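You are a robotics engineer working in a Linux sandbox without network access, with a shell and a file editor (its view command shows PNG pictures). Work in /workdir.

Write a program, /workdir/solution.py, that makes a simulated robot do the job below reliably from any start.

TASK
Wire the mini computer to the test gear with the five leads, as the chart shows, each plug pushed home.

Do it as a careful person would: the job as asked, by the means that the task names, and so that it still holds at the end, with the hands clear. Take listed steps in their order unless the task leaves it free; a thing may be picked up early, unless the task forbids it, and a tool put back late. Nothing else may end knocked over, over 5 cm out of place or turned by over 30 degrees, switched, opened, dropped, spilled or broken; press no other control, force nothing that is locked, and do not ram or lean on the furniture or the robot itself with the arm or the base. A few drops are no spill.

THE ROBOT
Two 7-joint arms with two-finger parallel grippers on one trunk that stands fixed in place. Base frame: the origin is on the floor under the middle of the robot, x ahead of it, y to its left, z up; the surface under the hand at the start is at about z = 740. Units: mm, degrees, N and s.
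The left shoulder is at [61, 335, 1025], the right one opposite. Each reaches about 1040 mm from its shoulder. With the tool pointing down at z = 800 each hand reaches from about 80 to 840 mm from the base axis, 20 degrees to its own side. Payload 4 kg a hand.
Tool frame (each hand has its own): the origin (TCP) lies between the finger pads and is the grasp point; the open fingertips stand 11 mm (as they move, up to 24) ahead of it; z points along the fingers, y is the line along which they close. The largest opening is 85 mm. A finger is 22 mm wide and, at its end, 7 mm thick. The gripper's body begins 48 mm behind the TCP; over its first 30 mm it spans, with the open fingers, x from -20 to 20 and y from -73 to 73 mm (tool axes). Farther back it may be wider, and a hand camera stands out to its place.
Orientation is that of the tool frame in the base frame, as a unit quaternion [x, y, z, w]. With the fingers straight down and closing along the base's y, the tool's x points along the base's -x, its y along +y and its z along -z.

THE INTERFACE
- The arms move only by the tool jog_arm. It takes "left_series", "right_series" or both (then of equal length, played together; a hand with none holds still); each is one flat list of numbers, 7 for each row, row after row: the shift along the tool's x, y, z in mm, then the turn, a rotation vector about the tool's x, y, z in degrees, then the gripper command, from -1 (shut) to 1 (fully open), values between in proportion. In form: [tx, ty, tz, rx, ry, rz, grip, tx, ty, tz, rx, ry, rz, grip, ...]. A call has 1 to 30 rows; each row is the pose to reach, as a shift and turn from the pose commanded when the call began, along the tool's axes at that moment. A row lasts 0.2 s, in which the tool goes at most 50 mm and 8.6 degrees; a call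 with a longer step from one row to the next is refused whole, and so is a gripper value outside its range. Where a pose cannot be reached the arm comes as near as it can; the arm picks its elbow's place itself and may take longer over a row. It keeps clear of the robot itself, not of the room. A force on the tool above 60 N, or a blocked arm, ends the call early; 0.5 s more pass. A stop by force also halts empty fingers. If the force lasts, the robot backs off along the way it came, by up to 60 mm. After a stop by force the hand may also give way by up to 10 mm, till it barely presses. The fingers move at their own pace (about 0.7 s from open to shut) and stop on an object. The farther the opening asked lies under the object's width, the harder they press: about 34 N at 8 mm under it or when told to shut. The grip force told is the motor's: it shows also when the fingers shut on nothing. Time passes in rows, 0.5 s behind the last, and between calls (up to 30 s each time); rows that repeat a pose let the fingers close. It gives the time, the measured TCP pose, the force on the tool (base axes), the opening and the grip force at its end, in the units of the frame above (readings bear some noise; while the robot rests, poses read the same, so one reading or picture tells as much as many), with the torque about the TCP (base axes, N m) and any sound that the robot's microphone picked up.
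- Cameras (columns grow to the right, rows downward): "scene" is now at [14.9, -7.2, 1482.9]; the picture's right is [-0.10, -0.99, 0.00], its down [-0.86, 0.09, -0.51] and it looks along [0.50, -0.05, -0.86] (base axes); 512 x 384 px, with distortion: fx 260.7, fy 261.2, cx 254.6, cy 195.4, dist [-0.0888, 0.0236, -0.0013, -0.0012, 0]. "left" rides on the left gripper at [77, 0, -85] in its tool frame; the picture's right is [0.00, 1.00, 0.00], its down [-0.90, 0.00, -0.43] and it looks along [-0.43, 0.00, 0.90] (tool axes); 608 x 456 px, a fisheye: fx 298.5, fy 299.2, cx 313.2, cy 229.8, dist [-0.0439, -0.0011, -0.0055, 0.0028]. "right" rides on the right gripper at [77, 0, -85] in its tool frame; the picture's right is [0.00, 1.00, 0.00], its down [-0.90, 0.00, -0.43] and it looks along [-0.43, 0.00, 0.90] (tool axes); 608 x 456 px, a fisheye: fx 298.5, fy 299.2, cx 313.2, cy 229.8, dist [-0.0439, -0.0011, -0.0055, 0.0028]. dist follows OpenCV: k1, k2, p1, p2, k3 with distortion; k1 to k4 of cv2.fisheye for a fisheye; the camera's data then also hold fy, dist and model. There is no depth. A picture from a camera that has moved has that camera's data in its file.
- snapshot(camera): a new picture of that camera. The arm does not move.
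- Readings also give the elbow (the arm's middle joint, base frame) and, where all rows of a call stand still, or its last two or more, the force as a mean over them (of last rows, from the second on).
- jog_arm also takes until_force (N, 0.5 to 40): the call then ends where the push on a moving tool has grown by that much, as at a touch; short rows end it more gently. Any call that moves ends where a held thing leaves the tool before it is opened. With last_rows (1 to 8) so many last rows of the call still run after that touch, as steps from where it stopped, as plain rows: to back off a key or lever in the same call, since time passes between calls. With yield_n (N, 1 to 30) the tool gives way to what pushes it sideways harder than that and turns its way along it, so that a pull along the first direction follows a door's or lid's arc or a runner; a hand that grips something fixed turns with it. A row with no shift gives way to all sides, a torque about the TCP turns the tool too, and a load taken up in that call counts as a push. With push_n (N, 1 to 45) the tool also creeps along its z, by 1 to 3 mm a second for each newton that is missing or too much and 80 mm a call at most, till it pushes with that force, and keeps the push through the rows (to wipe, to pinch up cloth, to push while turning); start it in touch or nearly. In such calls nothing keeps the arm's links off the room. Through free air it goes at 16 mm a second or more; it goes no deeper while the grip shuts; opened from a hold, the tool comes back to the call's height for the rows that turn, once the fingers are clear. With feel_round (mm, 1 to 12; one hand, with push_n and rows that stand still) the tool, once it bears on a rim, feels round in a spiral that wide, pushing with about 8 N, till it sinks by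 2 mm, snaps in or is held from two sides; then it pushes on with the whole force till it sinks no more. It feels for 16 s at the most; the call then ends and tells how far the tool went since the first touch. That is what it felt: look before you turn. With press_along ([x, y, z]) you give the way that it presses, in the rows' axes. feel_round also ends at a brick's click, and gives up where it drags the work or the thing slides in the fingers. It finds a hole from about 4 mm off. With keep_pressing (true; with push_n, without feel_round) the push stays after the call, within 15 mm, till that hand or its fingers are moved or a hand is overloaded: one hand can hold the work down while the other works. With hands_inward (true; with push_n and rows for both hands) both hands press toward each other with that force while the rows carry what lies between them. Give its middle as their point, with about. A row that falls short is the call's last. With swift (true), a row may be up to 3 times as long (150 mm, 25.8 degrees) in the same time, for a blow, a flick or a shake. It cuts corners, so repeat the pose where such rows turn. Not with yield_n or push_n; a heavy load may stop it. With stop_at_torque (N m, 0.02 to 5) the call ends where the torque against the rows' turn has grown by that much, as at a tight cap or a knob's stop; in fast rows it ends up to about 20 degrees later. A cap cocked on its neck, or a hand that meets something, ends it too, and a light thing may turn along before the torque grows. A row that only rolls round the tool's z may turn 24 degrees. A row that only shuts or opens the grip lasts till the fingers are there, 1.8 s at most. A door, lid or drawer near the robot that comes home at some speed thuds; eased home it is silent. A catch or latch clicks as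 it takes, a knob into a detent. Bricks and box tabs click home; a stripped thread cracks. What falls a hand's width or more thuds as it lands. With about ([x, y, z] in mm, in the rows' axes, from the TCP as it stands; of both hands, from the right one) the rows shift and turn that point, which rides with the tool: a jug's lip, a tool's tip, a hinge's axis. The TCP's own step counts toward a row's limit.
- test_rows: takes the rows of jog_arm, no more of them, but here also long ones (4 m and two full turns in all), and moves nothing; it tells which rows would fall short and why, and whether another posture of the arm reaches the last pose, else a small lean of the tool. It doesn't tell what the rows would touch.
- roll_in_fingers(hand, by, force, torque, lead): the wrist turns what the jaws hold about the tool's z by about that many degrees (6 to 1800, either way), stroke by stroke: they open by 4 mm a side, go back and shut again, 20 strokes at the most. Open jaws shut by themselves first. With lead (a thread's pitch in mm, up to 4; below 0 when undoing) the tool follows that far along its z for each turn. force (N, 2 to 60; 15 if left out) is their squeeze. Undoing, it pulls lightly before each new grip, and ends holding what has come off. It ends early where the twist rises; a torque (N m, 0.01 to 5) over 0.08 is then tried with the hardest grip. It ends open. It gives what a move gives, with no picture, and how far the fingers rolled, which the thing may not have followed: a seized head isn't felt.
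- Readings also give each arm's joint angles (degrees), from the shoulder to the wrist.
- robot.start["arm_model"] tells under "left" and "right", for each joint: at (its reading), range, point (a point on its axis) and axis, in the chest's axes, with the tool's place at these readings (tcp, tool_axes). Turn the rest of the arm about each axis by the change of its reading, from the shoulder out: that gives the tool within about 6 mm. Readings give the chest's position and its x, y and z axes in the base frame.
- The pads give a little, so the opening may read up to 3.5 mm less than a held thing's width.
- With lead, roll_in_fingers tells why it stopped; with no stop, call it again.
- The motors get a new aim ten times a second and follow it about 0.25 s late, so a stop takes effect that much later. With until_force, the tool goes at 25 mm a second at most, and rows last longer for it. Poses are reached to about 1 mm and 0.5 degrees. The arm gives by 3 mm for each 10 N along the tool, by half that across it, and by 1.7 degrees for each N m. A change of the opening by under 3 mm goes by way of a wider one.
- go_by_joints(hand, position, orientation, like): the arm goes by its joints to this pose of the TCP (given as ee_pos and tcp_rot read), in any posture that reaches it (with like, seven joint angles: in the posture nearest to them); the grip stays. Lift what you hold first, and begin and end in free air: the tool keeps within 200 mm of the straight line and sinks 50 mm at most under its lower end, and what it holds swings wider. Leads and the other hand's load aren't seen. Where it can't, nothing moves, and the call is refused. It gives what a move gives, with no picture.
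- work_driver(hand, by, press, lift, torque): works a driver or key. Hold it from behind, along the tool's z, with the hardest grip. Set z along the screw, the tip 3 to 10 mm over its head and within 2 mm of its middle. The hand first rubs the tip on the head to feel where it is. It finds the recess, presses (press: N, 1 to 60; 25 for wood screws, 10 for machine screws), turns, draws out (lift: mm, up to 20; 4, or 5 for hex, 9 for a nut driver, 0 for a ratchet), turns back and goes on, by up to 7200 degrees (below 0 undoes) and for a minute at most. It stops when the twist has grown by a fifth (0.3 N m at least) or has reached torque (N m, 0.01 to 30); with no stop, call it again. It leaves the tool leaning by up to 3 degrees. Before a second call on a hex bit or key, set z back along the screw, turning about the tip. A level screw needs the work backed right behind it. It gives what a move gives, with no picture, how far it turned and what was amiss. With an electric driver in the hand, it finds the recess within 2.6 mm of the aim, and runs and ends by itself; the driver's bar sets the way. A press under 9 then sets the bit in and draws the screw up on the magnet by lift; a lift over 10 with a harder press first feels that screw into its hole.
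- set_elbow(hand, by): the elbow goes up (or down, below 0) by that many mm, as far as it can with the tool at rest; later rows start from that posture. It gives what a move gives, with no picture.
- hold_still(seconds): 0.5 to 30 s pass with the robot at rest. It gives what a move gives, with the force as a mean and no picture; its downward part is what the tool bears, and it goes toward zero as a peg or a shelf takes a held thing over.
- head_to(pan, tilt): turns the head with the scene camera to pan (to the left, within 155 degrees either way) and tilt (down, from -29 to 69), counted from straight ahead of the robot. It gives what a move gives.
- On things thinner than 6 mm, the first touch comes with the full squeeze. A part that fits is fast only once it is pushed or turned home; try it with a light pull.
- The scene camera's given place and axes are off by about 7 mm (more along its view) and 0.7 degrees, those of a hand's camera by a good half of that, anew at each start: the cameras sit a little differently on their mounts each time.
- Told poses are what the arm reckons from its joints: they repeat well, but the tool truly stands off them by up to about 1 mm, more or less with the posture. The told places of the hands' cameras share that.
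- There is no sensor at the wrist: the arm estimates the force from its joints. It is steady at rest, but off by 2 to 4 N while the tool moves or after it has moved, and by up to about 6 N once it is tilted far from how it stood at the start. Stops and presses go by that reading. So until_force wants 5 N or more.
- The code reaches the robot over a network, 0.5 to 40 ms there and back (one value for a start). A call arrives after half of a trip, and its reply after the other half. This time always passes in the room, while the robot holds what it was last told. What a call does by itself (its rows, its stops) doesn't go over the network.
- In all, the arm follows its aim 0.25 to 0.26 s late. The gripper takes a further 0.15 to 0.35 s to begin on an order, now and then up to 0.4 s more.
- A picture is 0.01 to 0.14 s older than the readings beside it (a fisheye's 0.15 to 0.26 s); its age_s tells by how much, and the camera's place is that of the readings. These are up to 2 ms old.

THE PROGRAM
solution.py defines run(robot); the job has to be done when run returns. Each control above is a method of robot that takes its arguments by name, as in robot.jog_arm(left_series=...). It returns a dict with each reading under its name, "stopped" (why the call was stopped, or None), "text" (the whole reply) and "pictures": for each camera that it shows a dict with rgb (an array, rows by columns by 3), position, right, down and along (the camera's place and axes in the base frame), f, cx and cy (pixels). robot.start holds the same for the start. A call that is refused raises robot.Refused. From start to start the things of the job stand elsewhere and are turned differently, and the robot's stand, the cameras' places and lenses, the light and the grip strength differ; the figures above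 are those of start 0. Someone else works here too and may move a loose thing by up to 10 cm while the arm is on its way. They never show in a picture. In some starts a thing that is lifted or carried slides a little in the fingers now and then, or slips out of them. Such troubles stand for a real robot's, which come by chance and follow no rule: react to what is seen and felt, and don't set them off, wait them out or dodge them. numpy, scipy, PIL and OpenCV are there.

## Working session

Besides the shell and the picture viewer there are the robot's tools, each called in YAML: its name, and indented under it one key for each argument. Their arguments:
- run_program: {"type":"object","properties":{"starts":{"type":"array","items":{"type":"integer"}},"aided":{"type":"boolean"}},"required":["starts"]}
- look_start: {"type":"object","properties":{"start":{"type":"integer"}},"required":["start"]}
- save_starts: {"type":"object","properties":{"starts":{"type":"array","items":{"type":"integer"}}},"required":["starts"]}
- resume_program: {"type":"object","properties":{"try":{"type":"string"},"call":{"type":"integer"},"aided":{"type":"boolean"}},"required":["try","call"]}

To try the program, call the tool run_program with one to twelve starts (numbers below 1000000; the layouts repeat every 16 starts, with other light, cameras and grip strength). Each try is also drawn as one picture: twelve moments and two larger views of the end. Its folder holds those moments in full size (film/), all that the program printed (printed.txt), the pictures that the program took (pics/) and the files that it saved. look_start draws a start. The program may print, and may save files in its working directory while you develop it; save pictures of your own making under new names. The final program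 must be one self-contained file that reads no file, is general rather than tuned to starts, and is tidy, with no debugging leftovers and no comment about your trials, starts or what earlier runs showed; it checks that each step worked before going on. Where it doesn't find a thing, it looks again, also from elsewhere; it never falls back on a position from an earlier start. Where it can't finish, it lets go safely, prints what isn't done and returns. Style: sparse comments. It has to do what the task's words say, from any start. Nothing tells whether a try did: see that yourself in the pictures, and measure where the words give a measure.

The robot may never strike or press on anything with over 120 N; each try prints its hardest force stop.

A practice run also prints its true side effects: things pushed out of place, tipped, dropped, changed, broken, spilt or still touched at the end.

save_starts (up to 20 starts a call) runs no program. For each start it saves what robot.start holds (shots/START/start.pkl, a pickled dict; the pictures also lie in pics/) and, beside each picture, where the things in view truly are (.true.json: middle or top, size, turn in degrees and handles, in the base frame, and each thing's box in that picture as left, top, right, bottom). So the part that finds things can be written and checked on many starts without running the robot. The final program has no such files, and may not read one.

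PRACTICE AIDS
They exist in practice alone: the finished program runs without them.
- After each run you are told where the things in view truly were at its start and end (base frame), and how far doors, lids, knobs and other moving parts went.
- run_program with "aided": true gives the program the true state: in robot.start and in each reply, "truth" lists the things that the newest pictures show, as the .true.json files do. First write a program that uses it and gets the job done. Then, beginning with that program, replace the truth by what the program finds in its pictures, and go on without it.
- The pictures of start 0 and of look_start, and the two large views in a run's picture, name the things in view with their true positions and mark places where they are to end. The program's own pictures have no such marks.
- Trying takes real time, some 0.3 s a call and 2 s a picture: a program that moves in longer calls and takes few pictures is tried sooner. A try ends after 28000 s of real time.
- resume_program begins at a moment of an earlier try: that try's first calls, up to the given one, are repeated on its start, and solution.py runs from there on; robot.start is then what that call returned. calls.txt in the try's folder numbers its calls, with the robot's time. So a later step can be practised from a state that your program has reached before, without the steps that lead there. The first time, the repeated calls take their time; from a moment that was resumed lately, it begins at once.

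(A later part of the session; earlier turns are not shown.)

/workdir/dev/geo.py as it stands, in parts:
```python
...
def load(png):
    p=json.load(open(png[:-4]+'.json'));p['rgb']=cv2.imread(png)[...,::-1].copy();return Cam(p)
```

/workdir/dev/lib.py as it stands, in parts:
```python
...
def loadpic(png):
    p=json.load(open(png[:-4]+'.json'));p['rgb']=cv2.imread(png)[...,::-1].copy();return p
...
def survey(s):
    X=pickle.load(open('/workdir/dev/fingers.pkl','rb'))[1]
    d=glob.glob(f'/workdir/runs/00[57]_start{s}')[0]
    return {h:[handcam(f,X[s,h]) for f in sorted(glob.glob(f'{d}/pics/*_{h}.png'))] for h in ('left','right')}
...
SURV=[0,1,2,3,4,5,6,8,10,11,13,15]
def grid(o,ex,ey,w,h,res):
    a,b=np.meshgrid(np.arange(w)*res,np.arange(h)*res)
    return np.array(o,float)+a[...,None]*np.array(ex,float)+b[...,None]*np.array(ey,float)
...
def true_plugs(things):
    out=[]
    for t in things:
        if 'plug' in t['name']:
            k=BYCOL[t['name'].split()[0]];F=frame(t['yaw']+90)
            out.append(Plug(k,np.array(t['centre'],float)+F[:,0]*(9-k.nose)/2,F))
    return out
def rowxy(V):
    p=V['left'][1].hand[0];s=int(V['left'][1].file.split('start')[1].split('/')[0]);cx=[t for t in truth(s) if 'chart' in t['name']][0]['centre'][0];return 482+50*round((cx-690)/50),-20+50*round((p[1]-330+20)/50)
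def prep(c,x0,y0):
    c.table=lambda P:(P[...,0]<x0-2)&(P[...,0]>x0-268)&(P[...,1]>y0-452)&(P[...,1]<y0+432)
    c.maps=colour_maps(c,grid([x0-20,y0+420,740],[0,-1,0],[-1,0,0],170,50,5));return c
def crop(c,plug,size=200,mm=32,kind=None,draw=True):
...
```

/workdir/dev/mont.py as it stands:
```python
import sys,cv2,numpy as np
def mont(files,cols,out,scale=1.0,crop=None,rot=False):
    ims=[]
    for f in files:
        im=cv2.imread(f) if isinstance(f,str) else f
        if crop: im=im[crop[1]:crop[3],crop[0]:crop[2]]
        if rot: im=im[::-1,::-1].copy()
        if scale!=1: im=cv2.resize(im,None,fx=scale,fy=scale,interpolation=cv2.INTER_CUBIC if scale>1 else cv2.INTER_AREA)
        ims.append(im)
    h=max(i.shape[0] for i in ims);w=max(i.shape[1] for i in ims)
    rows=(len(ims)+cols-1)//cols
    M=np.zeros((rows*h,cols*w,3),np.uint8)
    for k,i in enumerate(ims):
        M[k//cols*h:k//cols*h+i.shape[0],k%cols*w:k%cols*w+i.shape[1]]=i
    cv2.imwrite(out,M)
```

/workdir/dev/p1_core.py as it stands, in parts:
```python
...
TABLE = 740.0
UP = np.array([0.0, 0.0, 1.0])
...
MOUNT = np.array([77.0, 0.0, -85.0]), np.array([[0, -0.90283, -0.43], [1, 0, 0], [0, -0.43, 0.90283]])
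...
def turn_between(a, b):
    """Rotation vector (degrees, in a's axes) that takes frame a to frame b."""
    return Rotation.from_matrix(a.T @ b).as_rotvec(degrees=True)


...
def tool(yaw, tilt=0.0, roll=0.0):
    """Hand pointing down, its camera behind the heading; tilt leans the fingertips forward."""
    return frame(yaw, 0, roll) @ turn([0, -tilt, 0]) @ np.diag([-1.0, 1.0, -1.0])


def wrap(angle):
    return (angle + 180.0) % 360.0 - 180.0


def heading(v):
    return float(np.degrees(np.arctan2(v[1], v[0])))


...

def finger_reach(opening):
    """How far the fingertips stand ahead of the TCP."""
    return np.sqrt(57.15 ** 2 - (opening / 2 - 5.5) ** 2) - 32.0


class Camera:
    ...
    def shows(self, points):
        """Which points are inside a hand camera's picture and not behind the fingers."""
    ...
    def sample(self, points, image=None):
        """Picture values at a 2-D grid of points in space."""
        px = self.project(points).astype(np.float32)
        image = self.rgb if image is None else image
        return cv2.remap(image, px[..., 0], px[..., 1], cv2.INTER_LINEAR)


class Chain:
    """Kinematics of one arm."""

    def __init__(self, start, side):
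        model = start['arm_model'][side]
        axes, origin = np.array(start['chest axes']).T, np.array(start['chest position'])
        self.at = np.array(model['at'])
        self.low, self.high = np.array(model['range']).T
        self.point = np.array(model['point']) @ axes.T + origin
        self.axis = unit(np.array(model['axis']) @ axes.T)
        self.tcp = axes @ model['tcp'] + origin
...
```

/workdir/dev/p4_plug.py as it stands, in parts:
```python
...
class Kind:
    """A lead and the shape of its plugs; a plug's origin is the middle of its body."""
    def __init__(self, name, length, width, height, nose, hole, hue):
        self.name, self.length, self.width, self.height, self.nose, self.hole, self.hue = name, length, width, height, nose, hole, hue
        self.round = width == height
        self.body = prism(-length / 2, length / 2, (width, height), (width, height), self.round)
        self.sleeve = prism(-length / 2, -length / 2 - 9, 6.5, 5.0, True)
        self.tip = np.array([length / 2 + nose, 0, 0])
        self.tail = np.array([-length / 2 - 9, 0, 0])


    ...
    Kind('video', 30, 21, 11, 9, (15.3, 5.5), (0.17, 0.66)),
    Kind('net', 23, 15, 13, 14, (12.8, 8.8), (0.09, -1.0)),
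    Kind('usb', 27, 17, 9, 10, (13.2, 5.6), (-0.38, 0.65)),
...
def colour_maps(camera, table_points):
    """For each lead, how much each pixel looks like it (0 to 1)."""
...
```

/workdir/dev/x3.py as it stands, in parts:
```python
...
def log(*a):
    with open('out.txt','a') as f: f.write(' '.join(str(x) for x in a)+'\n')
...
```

View /workdir/view/a.png

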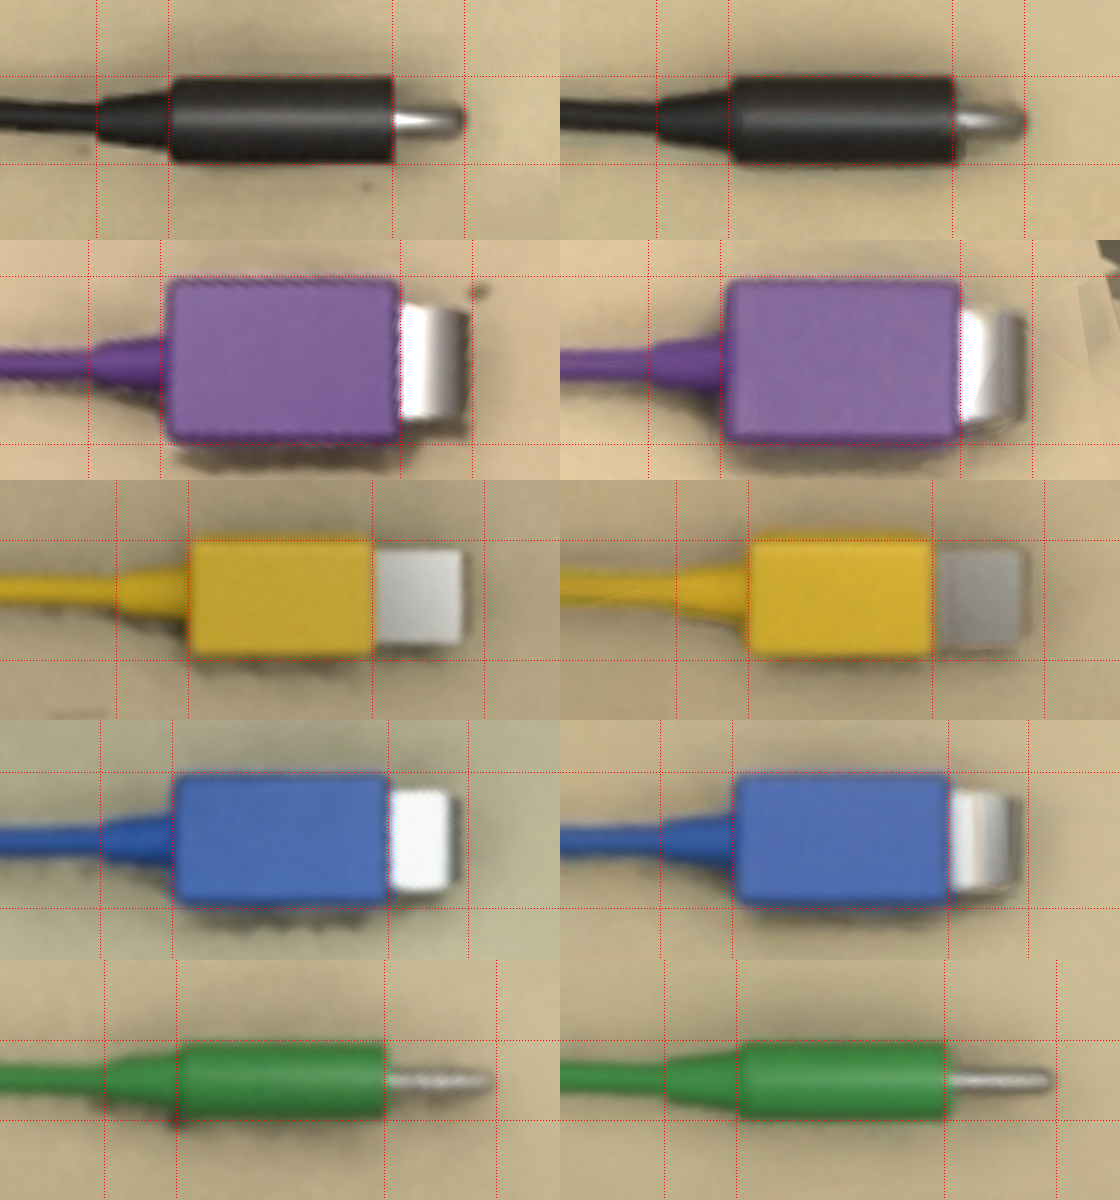

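```bash
cd /workdir; cat > dev/t19.py <<'EOF'
from lib import *
st=pickle.load(open('/workdir/shots/0/start.pkl','rb'))
for h in ('left','right'):print(st['arm_model'][h]['range'])
for s in (0,6,11):
    L=pickle.load(open(glob.glob(f'/workdir/runs/00[57]_start{s}')[0]+'/log.pkl','rb'))
    for n,kw,r in L:
        if n=='jog_arm':
            h='left' if 'left_series' in kw else 'right';R=Rotation.from_quat(r[h+'_tcp_rot']).as_matrix()
            if s==0 or abs(heading(-R[:,0]))>30:print(s,h,np.round(r[h+'_ee_pos']),round(heading(-R[:,0])),np.round(r[h+'_joint angles']),r.get(h+" joints allow a turn about the tool's z of"))
for s in range(16):
    st=pickle.load(open(f'/workdir/shots/{s}/start.pkl','rb'));print(s,np.round(st['left_joint angles']),np.round(st['right_joint angles']),np.round(st['left_ee_pos']),np.round(st['right_ee_pos']))
EOF
cd dev; python3 t19.py
```

```text
[[-175.0, 175.0], [-126.0, 126.0], [-175.0, 175.0], [2.0, 145.0], [-175.0, 175.0], [-117.0, 117.0], [-175.0, 175.0]]
[[-175.0, 175.0], [-126.0, 126.0], [-175.0, 175.0], [2.0, 145.0], [-175.0, 175.0], [-117.0, 117.0], [-175.0, 175.0]]
0 left [ 330.  330. 1080.] 0 [ 34.  -7.  30. 106.   4.  80. 175.] [0.0, -350.0]
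0 right [ 330. -330. 1080.] 0 [ -84.   24. -112.  104.   22.   85.  149.] [350.0, -70.0]
0 left [ 301.  480. 1079.] 0 [ 70. -32.  64. 105.  28.  90. 170.] [40.0, -360.0]
0 right [ 300. -480. 1081.] 0 [ -99.   39. -115.  102.   35.   96.  162.] [360.0, -40.0]
0 left [416. 308. 980.] 0 [123. -33.  94. 109.  34.  72. 139.] [70.0, -350.0]
0 left [435. 309. 840.] 0 [139. -32. 124. 133.  69.  30. 111.] [70.0, -350.0]
0 left [436. 169. 840.] 0 [167. -35. 127. 126.  68.  38.  91.] [90.0, -270.0]
0 left [436.  51. 840.] 0 [176. -64.  96. 113.  83.  80.  72.] [100.0, -240.0]
0 left [436.  50. 840.] 0 [175. -67.  93. 113.  84.  83.  72.] [100.0, -240.0]
0 left [436.  49. 841.] 0 [175. -67.  93. 113.  84.  83.  72.] [100.0, -240.0]
0 left [435.  50. 842.] 2 [175. -70.  89. 113.  85.  87.  70.] [100.0, -240.0]
0 left [375.  42. 858.] -43 [176. -66.  89. 110.  69.  82. 119.] [50.0, -300.0]
0 left [ 367.   40. 1000.] 0 [174. -49.  86.  95.  48.  90.  90.] [90.0, -280.0]
0 left [ 353.  480. 1080.] 0 [ 96. -50.  61.  99.  44. 106. 147.] [40.0, -360.0]
0 right [ 415. -390.  980.] 0 [-64.  39. -88. 105.  40.  77. 146.] [360.0, -60.0]
0 right [ 435. -391.  841.] 0 [-58.  41. -68. 129.  72.  39. 121.] [360.0, -60.0]
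0 right [ 436. -290.  840.] 0 [-38.  38. -64. 130.  73.  40. 101.] [360.0, -80.0]
0 right [ 435. -191.  840.] 0 [-18.  40. -63. 125.  72.  46.  87.] [360.0, -90.0]
0 right [435. -21. 840.] 0 [ 10.  48. -59. 106.  67.  58.  79.] [360.0, -100.0]
0 right [395. -20. 920.] 0 [  3.  47. -71.  94.  46.  73.  97.] [360.0, -90.0]
0 right [ 365. -190.  860.] 60 [-26.  56. -87. 121.  61.  71. 150.] [360.0, -40.0]
0 right [ 365. -191.  860.] -50 [-20.  36. -64. 121.  44.  51.  60.] [360.0, -150.0]
0 right [ 365. -191. 1000.] 0 [-35.  37. -94. 106.  38.  79. 111.] [330.0, -100.0]
0 right [ 350. -480. 1080.] 0 [ -81.   49. -116.   97.   45.  105.  148.] [360.0, -40.0]
6 left [439.  83. 861.] 60 [ -3.  48. -61.  99.  47.  62.  46.] [150.0, -320.0]
6 left [440.  82. 860.] -40 [ -8.  61. -80.  99.  62.  78. 134.] [50.0, -360.0]
6 right [ 439. -148.  860.] 60 [ -17.   55.  -77.  106. -122.  -70.  -19.] [200.0, -210.0]
6 right [ 441. -148.  860.] -40 [  -9.   41.  -55.  106. -139.  -56. -104.] [100.0, -310.0]
11 left [485.  41. 860.] 60 [  3.  53. -60.  86.  48.  68.  49.] [140.0, -310.0]
11 left [485.  40. 860.] -40 [ -1.  64. -78.  86.  63.  81. 140.] [40.0, -360.0]
11 right [ 485. -190.  860.] 60 [ -23.   58.  -77.  100. -121.  -73.  -10.] [210.0, -200.0]
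11 right [ 485. -190.  860.] -40 [ -16.   44.  -56.  101. -137.  -59.  -96.] [110.0, -300.0]
0 [  6.  22. -34.  85.  12.  77. 140.] [-38.  34. -74.  92.  34.  80. 140.] [ 444.  118. 1036.] [ 470. -274. 1013.]
1 [  29.   25.   53.   89.  -20.   76. -154.] [ 22.  22. -16.  71.   6.  88. 143.] [ 501.  377. 1014.] [ 453.  -80. 1096.]
2 [  1.  18. -36.  77.  10.  88. 144.] [-20.  32. -56.  85.  26.  77. 142.] [ 437.  144. 1110.] [ 499. -216. 1010.]
3 [ -7.  22. -50.  82.  16.  84. 138.] [-26.  18. -62.  89.  16.  82. 143.] [ 437.  143. 1078.] [ 414. -200. 1078.]
4 [ 20.  23. -20.  76.   8.  82. 140.] [  30.   29.   58.   82.  -25.   82. -151.] [ 453.   77. 1060.] [ 523. -377. 1036.]
5 [ -4.  21. -43.  85.  14.  79. 140.] [-37.  34. -81.  80.  33.  93. 140.] [ 437.  143. 1054.] [ 473. -268. 1087.]
6 [ -5.  11. -31.  87.   6.  83. 154.] [-16.  16. -49.  84.  12.  85. 146.] [ 415.  199. 1092.] [ 420. -188. 1099.]
7 [  4.  18. -32.  84.  10.  80. 144.] [-28.  17. -62.  88.  15.  84. 145.] [ 438.  141. 1065.] [ 412. -206. 1090.]
8 [ 12.  33. -26.  69.  14.  81. 144.] [-28.  30. -66.  80.  27.  87. 144.] [ 533.  102. 1021.] [ 487. -242. 1071.]
9 [ -7.  17. -42.  87.  12.  80. 144.] [-15.  32. -53.  82.  26.  79. 141.] [ 428.  167. 1063.] [ 508. -194. 1015.]
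10 [  0.  15. -32.  80.   8.  87. 148.] [-26.  30. -62.  81.  26.  84. 144.] [ 429.  164. 1105.] [ 490. -237. 1057.]
11 [  9.  16. -24.  77.   7.  88. 147.] [-32.  34. -75.  83.  33.  87. 139.] [ 438.  143. 1108.] [ 483. -250. 1055.]
12 [-18.  22. -43.  84.  15.  79. 155.] [-10.  31. -47.  79.  22.  80. 143.] [ 482.  250. 1050.] [ 512. -185. 1027.]
13 [-15.  32. -56.  77.  26.  84. 140.] [-15.  31. -52.  81.  25.  80. 142.] [ 509.  190. 1045.] [ 506. -198. 1026.]
14 [123. -44.  76.  96.  42.  95. 132.] [  5.  19. -32.  77.  10.  87. 144.] [ 431.  332. 1057.] [ 440. -132. 1099.]
15 [ 10.  35. -30.  68.  17.  81. 141.] [-47.  38. -88.  92.  38.  87. 136.] [ 535.   93. 1016.] [ 452. -303. 1039.]
```

```bash
cd /workdir; cp dev/p1_core.py dev/old_p1.txt; cp dev/p2_arm.py dev/old_p2.txt; python3 - <<'EOF'
s=open('/workdir/dev/p1_core.py').read()
s=s[:s.index('\n\nclass Chain')]
s=s.replace('''def wrap(angle):''','''def angles(R):
    """Yaw, tilt and roll of a hand."""
    yaw, roll, tilt = Rotation.from_matrix(R @ np.diag([-1.0, 1.0, -1.0])).as_euler('ZXY', degrees=True)
    return np.array([yaw, -tilt, roll])


def wrap(angle):''')
s=s.replace('''def finger_reach(''','''def grid(corner, down, right, height, width, step):
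    """Points of a flat raster in space."""
    rows, columns = np.mgrid[:int(height / step) + 1, :int(width / step) + 1] * step
    return np.array(corner, float) + rows[..., None] * np.array(down, float) + columns[..., None] * np.array(right, float)


def finger_reach(''')
open('/workdir/dev/p1_core.py','w').write(s)
s=open('/workdir/dev/p4_plug.py').read()
s=s.replace("Kind('net', 23, 15, 13, 14,","Kind('net', 23, 15, 13, 12,").replace("6.5, 5.0, True","7.0, 4.6, True")
open('/workdir/dev/p4_plug.py','w').write(s)
s=open('/workdir/dev/lib.py').read()
s=s.replace('def grid(o,','def grid0(o,').replace("colour_maps(c,grid(","colour_maps(c,grid0(").replace("F[:,0]*(9-k.nose)/2","F[:,0]*{'power':-1.1,'video':-2,'net':-2.8,'usb':-1.3,'sound':-3.6}[k.name]")
open('/workdir/dev/lib.py','w').write(s)
EOF
cat > dev/p2_arm.py <<'EOF'


def between(poses, turning, step, angle):
    """Poses (position, axes) in short steps along a way; turning is the side to which the wrist has room."""
    stops = [np.r_[p, angles(R)] for p, R in poses]
    for stop in stops:
        stop[3] = wrap(stop[3] - 90 * turning) + 90 * turning
    out = []
    for a, b in zip(stops, stops[1:]):
        n = max(1, int(np.ceil(max(np.linalg.norm((b - a)[:3]) / step, np.linalg.norm((b - a)[3:]) / angle))))
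        out += [a + (b - a) * k / n for k in range(1, n + 1)]
    return [(v[:3], tool(*v[3:])) for v in out]


class Arm:
    """One arm: readings, moves in the base frame, and pictures with the camera's mount corrected."""

    PLAIN = [-20, 35, -60, 110, 50, 60, 90]
    FLIPPED = [-20, 35, -60, 110, -130, -60, -40]

    def __init__(self, robot, side):
        self.robot, self.side = robot, side
        self.sign = 1 if side == 'left' else -1
        self.shoulder = np.array([61.0, 335 * self.sign, 1025])
        self.mount, self.bias, self.turning = MOUNT, np.zeros(3), 1
        self.read(robot.start)
        told = self.R.T @ (robot.start['pictures'][side]['position'] - self.p)
        self.told_mount = np.array([76.8, 0.0, told[2]])
        self.opening = 85.0

    def read(self, reply):
        self.reply = reply
        self.p = np.array(reply[self.side + '_ee_pos']) + self.bias
        self.R = Rotation.from_quat(reply[self.side + '_tcp_rot']).as_matrix()
        self.q = np.array(reply[self.side + '_joint angles'])
        self.force = np.array(reply[self.side + '_wrist_force'])
        self.width = reply[self.side + '_width']

    def heard(self, *sounds):
        return any(s in line for line in self.reply['text'].split('\n') if line.startswith('heard') for s in sounds)

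    def reaches(self, poses):
        return all(262 < np.linalg.norm(p - 309.5 * R[:, 2] - self.shoulder) < 700 for p, R in poses)

    def jog(self, steps, opening=None, **options):
        """Play steps (shift in base axes, turn in tool axes), all counted from the present pose."""
        self.opening = self.opening if opening is None else opening
        grip = float(np.clip(self.opening / 42.5 - 1, -1, 1))
        rows = [float(v) for shift, rot in steps for v in (*(self.R.T @ shift), *rot, grip)]
        self.read(self.robot.jog_arm(**{self.side + '_series': rows}, **options))
        return not self.reply['stopped'] and 'out of reach' not in self.reply['text']

    def move(self, *poses, opening=None, step=42.0, angle=7.5, settle=0, **options):
        """Go through poses in straight lines. False if stopped or short."""
        todo = between([(self.p, self.R), *poses], self.turning, step, angle)
        todo += todo[-1:] * settle
        while todo:
            n = 1
            while n < min(len(todo), 30) and np.linalg.norm(turn_between(self.R, todo[n][1])) < 150:
                n += 1
            if not self.jog([(p - self.p, turn_between(self.R, R)) for p, R in todo[:n]], opening, **options):
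                return False
            todo = todo[n:]
        return True

    def shift(self, by, opening=None, step=20.0, settle=0, **options):
        by = np.array(by, float)
        n = int(np.clip(np.ceil(np.linalg.norm(by) / step), 1, 30 - settle))
        return self.jog([(by * min(k, n) / n, (0, 0, 0)) for k in range(1, n + settle + 1)], opening, **options)

    def set_opening(self, opening):
        return self.shift([0, 0, 0], opening=opening)

    def stay(self, **options):
        return self.shift([0, 0, 0], settle=2, **options)

    def in_posture(self, turning):
        flipped = turning != self.sign
        return (self.q[5] < 0) == flipped and self.q[1] > 5 and self.q[2] < 0 and abs(self.q[4] + 40) < 175 and abs(self.q[6]) < 165

    def take_posture(self, turning):
        """Put the wrist so that it has room to turn to the left (1) or right (-1). Starts in free air."""
        like = self.PLAIN if turning == self.sign else self.FLIPPED
        for x, y, z, tilt in ((400, 430, 1080, 25), (380, 400, 1120, 0), (450, 520, 1120, 45), (420, 330, 1100, 10), (330, 520, 1080, 20)):
            if self.in_posture(turning):
                break
            p, R = np.array([x, y * self.sign, z], float), tool(0, tilt)
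            self.move((p, R))
            try:
                self.read(self.robot.go_by_joints(hand=self.side, position=[float(v) for v in p], like=like,
                                                  orientation=Rotation.from_matrix(R).as_quat().tolist()))
            except self.robot.Refused as refusal:
                log('refused', self.side, tilt, self.q, refusal)
        self.turning = self.sign if self.q[5] > 0 else -self.sign
        return self.turning == turning

    def look(self):
        camera = Camera(self.robot.snapshot(camera=self.side)['pictures'][self.side])
        # The picture's pose is steadier than the tool's reading, so the latter is tied to it.
        R = camera.R @ MOUNT[1].T
        p = camera.pos - R @ self.told_mount
        self.bias = self.bias + 0.5 * (p - self.p)
        camera.hand = self.p, self.R = p, R
        camera.opening = float(np.clip(self.width, 0, 85))
        return self.correct(camera)

    def correct(self, camera):
        p, R = camera.hand
        camera.pos, camera.R = p + R @ self.mount[0], R @ self.mount[1]
        return camera
EOF
cat > dev/p5_row.py <<'EOF'


# The gear stands in a row. Row frame: origin under the middle of the computer's face, x into it, y to the left.
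# Boxes as (y from, y to, height): supply, screen, computer, switch, drive, speaker.
BOXES = ((286, 384, 76), (127, 263, 152), (-98, 98, 64), (-216, -124, 64), (-309, -241, 68), (-411, -333, 127))
SOCKET_HEIGHT = 38.0
LEAD_LENGTH = 430.0


class Socket:
    """places: where to search along the row. Of two like sockets, the chart's one has the shorter label."""

    def __init__(self, name, kind, places, dark_face=False):
        self.name, self.kind, self.places, self.dark_face = name, kind, places, dark_face
        self.p, self.plugged = None, False


def chart():
    return [Socket('computer POWER', POWER, [76]), Socket('computer VIDEO', VIDEO, [38]), Socket('computer NET', NET, [0]),
            Socket('computer USB', USB, [-38]), Socket('computer SOUND', SOUND, [-76]),
            Socket('bench supply MINI', POWER, [313, 357]), Socket('test screen VIDEO', VIDEO, [195], True),
            Socket('network switch TEST', NET, [-149, -191], True), Socket('backup drive USB', USB, [-275]),
            Socket('test speaker INPUT', SOUND, [-372], True)]


def socket_pattern(socket, step):
    """A dark hole on a light face, or a bright rim on a dark one."""
    w, h = np.array(socket.kind.hole) / 2
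    y, z = np.meshgrid(*[np.arange(-round((r + 3) / step), round((r + 3) / step) + 1) * step for r in (w, h)])
    out = np.hypot(y, z) - w if socket.kind.round else np.maximum(np.abs(y) - w, np.abs(z) - h)
    pattern = np.exp(-((out - 0.4) / 0.75) ** 2) - 0.15 * (out < 0) if socket.dark_face else np.tanh(out / 0.7)
    return pattern.astype(np.float32)


def face_view(camera, points):
    grey = camera.sample(points, np.log(camera.rgb.astype(np.float32).mean(2) + 8))
    return grey, camera.shows(points)


def socket_scores(socket, grey, shown, step):
    pattern = socket_pattern(socket, step)
    scores = cv2.matchTemplate(grey, pattern, cv2.TM_CCOEFF_NORMED)
    scores = np.pad(scores, [(n // 2, n // 2) for n in pattern.shape])
    return scores * cv2.erode(shown.astype(np.uint8), np.ones(pattern.shape))


def label_width(grey, row, column, step):
    """Width of the light lettering above a socket, in mm."""
    band = grey[row - round(20 / step):row - round(13 / step), max(0, column - round(21 / step)):column + round(21 / step)]
    band = cv2.morphologyEx(band, cv2.MORPH_TOPHAT, np.ones((7, 7))).max(0)
    ink = np.flatnonzero(band > 0.45 * np.percentile(band, 80))
    return (ink[-1] - ink[0]) * step


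class Row:
    def __init__(self, x, y):
        self.origin, self.R = np.array([x, y, TABLE]), np.eye(3)
        self.sockets = chart()

    def at(self, points):
        return self.origin + np.asarray(points, float) @ self.R.T

    def local(self, points):
        return (np.asarray(points, float) - self.origin) @ self.R

    @property
    def yaw(self):
        return heading(self.R[:, 0])

    def table(self, points):
        """Which points lie over the free table in front of the row."""
        x, y, _ = np.moveaxis(self.local(points), -1, 0)
        return (x < -2) & (x > -268) & (y > -452) & (y < 432)

    def top_grid(self, step):
        return self.at(grid([0, 450, 0], [-1, 0, 0], [0, -1, 0], 285, 915, step))

    def find_computer(self, camera):
        """Move the origin onto the computer's five sockets. True if they are in the picture."""
        step, best = 0.5, (0, None)
        for x in np.arange(-50.0, 51, 1.5):
            points = self.at(grid([x, 150, SOCKET_HEIGHT + 9], [0, 0, -1], [0, -1, 0], 18, 300, step))
            view = face_view(camera, points)
            total = sum(np.roll(cv2.dilate(socket_scores(s, *view, step), np.ones((3, 3)))[18], round(s.places[0] / step))
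                        for s in self.sockets[:5]) / 5
            best = max(best, (total.max(), points[18, np.argmax(total)]), key=lambda b: b[0])
        log('computer', *best)
        if best[0] > 0.55:
            self.origin = best[1] - UP * SOCKET_HEIGHT
        return best[0] > 0.55

    def find_socket(self, socket, camera):
        """Set the socket's place if this picture shows it."""
        step, found = 0.4, []
        for place in socket.places:
            points = self.at(grid([0, place + 32, SOCKET_HEIGHT + 28], [0, 0, -1], [0, -1, 0], 42, 64, step))
            grey, shown = face_view(camera, points)
            scores = socket_scores(socket, grey, shown, step)[58:83, 55:106]
            row, column = np.array(np.unravel_index(np.argmax(scores), scores.shape)) + [58, 55]
            log(socket.name, scores.max(), self.local(points[row, column]) - [0, place, 38], label_width(grey, row, column, step), shown[row - 52, column])
            if scores.max() < 0.5 or (len(socket.places) > 1 and not shown[row - 50, column - 40:column + 40].all()):
                return False
            ray = points[row, column] - camera.pos
            found.append((label_width(grey, row, column, step), camera.pos + ray * (TABLE + SOCKET_HEIGHT - camera.pos[2]) / ray[2]))
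        found.sort(key=lambda f: f[0])
        if len(found) > 1 and not (18 < found[0][0] < found[1][0] - 2.5 and found[1][0] < 37):
            return False
        socket.p = found[0][1]
        return True


def guess_row(scene):
    """Rough place of the row from the blue network switch in a scene picture; None if it isn't there."""
    points = grid([850, 650, TABLE + 50], [-1, 0, 0], [0, -1, 0], 550, 1200, 2.0)
    top = scene.sample(points).astype(np.float32)
    blue = ((top[..., 2] > 1.35 * top[..., 0]) & (top[..., 2] > 1.15 * top[..., 1])).astype(np.uint8)
    blue = cv2.morphologyEx(cv2.morphologyEx(blue, cv2.MORPH_CLOSE, np.ones((3, 3))), cv2.MORPH_OPEN, np.ones((15, 15)))
    _, _, stats, middles = cv2.connectedComponentsWithStats(blue)
    sized = [k for k in range(1, len(stats)) if 35 < stats[k, cv2.CC_STAT_WIDTH] < 62 and stats[k, cv2.CC_STAT_AREA] > 1000]
    log('blue', stats[1:].tolist())
    if not sized:
        return None
    column, row = middles[max(sized, key=lambda k: stats[k, cv2.CC_STAT_AREA])]
    x, y, _ = points[round(row), round(column)]
    return Row(x - 32, y + 170)
EOF
cat >> dev/lib.py <<'EOF'
QUIET=[0]
def log(*a):
    if not QUIET[0]:print(*[np.round(x,2) if isinstance(x,(float,np.floating)) else x for x in a])
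EOF
cat > dev/t20.py <<'EOF'
from lib import *
LL=[]
def log(*a):LL.append(a)
import lib;lib.log=log
for s in SURV:
    V=survey(s);x0,y0=rowxy(V);LL.clear()
    d=os.path.dirname(V['left'][0].file)
    r=guess_row(Camera(loadpic(sorted(glob.glob(d+'/*_scene.png'))[1])))
    print(s,LL[0][1],None if r is None else r.origin[:2]-[x0,y0],end=' ')
    r=Row(x0+20,y0-25);t0=time.time();r.find_computer(V['right'][5]);print('%.2f %.1fs'%(LL[-1][1],time.time()-t0),r.origin[:2]-[x0,y0])
    o=''
    for so in r.sockets:
        c=min(V['left'][2:6]+V['right'][2:6],key=lambda c:abs(c.pos[1]-y0-np.mean(so.places)))
        LL.clear();ok=r.find_socket(so,c)
        o+=' '+'/'.join('%.2f'%l[1]+('w%.0f'%l[3] if len(so.places)>1 else '') for l in LL)+('(%.1f,%.1f)'%tuple(so.p[:2]-[x0,y0+so.places[0]]) if ok else '(NO)')
    print('  ',o)
EOF
cd dev; python3 t20.py
```

```text
0 [[398, 140, 46, 45, 2035]] [12.  0.] 0.59 0.8s [ 0.  -0.5]
    0.99(-2.7,-1.0) 0.98(-3.2,-0.1) 0.99(0.5,-0.5) 0.99(0.5,0.2) 0.00(NO) 0.99w22/0.98w32(-2.7,-1.0) 0.85(-2.3,-1.0) 0.71w25/0.70w32(0.5,-1.2) 0.98(0.5,-0.5) 0.76(0.5,-0.9)
1 [[319, 104, 46, 48, 2154]] [30.  6.] 0.97 0.8s [0. 0.]
    0.98(-0.8,1.5) 0.99(-0.8,2.1) 0.97(-0.4,-0.5) 0.99(-0.4,-0.4) 0.98(-0.4,0.1) 0.98w22/0.97w32(-0.4,0.5) 0.79(-0.8,-0.4) 0.68w28/0.66w32(-2.6,0.0) 0.99(-0.8,1.3) 0.72(-0.4,0.8)
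2 [[369, 134, 47, 50, 2202]] [20.  6.] 0.94 0.8s [ 1.5 -1. ]
    0.98(-0.3,0.4) 0.93(-0.7,-0.1) 0.97(0.6,-0.5) 0.99(0.6,-0.3) 0.97(0.6,0.4) 0.96w34/0.96w36(NO) 0.81(-0.7,0.6) 0.66w23/0.62w32(0.6,-1.1) 0.98(-0.3,-0.8) 0.60(0.6,-0.9)
3 [[369, 135, 46, 45, 2052]] [22.  6.] 0.94 0.7s [-1.5 -1.5]
    0.99(-0.2,1.0) 0.97(-0.6,0.6) 0.96(-0.2,1.1) 0.99(-1.1,-1.0) 0.97(-1.1,-0.3) 0.97w22/0.93w32(-0.2,1.1) 0.83(-1.1,0.9) 0.69w23/0.64w31(-0.7,-0.6) 0.99(-1.1,0.1) 0.76(-1.1,0.1)
4 [[391, 134, 47, 45, 2088]] [24. 12.] 0.94 0.8s [0. 1.]
    0.98(0.9,-0.6) 0.96(0.0,-0.2) 0.98(0.0,0.6) 0.98(0.5,-1.0) 0.97(0.5,-0.3) 0.96w22/0.97w32(0.9,-1.2) 0.69(0.5,-1.4) 0.46w26(NO) 0.98(-0.4,1.0) 0.68(0.0,1.0)
5 [[371, 146, 47, 56, 2270]] [-6.  0.] 0.57 0.7s [-1.5 -1.5]
    0.99(-1.0,-0.3) 0.98(-1.0,0.4) 0.98(-1.5,-1.5) 0.99(-1.0,0.2) 0.97(-1.0,0.4) 0.98w22/0.97w32(-1.0,0.4) 0.80(-1.5,0.1) 0.72w26/0.72w32(-2.0,-2.0) 0.99(-2.0,-1.1) 0.71(-2.0,-0.7)
6 [[375, 101, 48, 49, 2245]] [36. -8.] 0.95 0.7s [1.5 0.5]
    0.98(0.0,-0.2) 0.96(0.0,0.3) 0.95(1.9,0.1) 0.98(0.0,-0.7) 0.95(0.0,0.2) 0.93w23/0.96w32(0.0,-0.2) 0.66(-0.4,-0.5) 0.70w24/0.71w32(1.1,0.0) 0.98(1.5,0.1) 0.74(1.9,0.1)
8 [[401, 104, 47, 46, 2087]] [34. -8.] 0.96 0.8s [0. 0.]
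    0.99(-0.4,0.7) 0.99(-0.4,0.8) 0.93(-0.4,-0.4) 0.98(-0.4,-0.1) 0.99(-0.4,0.4) 0.95w22/0.95w32(-0.8,0.5) 0.63(0.0,0.8) 0.69w27/0.66w32(-1.1,-0.6) 0.99(-0.7,0.0) 0.78(-0.7,0.0)
10 [[374, 138, 46, 45, 2005]] [16. -4.] 0.58 0.7s [1.5 0.5]
    0.98(-0.7,-0.9) 0.97(-0.3,-0.8) 0.98(1.1,0.1) 0.95(-0.3,-1.0) 0.99(-0.3,-0.5) 0.96w22/0.97w32(0.6,-1.0) 0.80(-0.3,-1.1) 0.72w25/0.72w32(1.5,0.1) 0.99(0.6,0.1) 0.72(1.1,0.1)
11 [[397, 79, 46, 48, 2149]] [32.  0.] 0.96 0.8s [0. 0.]
    0.99(-0.8,-0.5) 0.98(-0.8,0.1) 0.99(0.0,-0.4) 0.98(-0.4,-0.5) 0.97(-0.4,0.0) 0.96w22/0.97w32(-1.5,-0.6) 0.77(-1.1,-0.5) 0.69w27/0.69w31(0.0,-0.4) 0.99(1.3,-0.9) 0.67(0.0,0.4)
13 [[367, 130, 48, 53, 2330]] [26.  8.] 0.96 0.7s [ 0. -1.]
    0.98(-2.4,0.1) 0.97(-0.4,-1.5) 0.97(-0.4,-1.0) 0.98(-2.4,0.4) 0.99(-2.4,1.1) 0.98w22/0.97w32(-2.9,0.8) 0.81(-3.3,0.4) 0.70w24/0.65w32(0.4,-1.4) 0.99(0.0,-1.0) 0.73(0.4,-0.6)
15 [[393, 140, 46, 46, 2078]] [10. 10.] 0.59 0.8s [0. 1.]
    0.99(0.0,1.4) 0.98(0.0,0.2) 0.99(0.0,0.6) 0.99(-0.5,0.9) 0.98(-0.9,1.5) 0.97w22/0.98w32(-1.4,1.2) 0.91(-1.4,1.0) 0.68w23/0.61w32(-0.5,0.6) 0.99(0.0,1.0) 0.75(-0.5,0.6)
```

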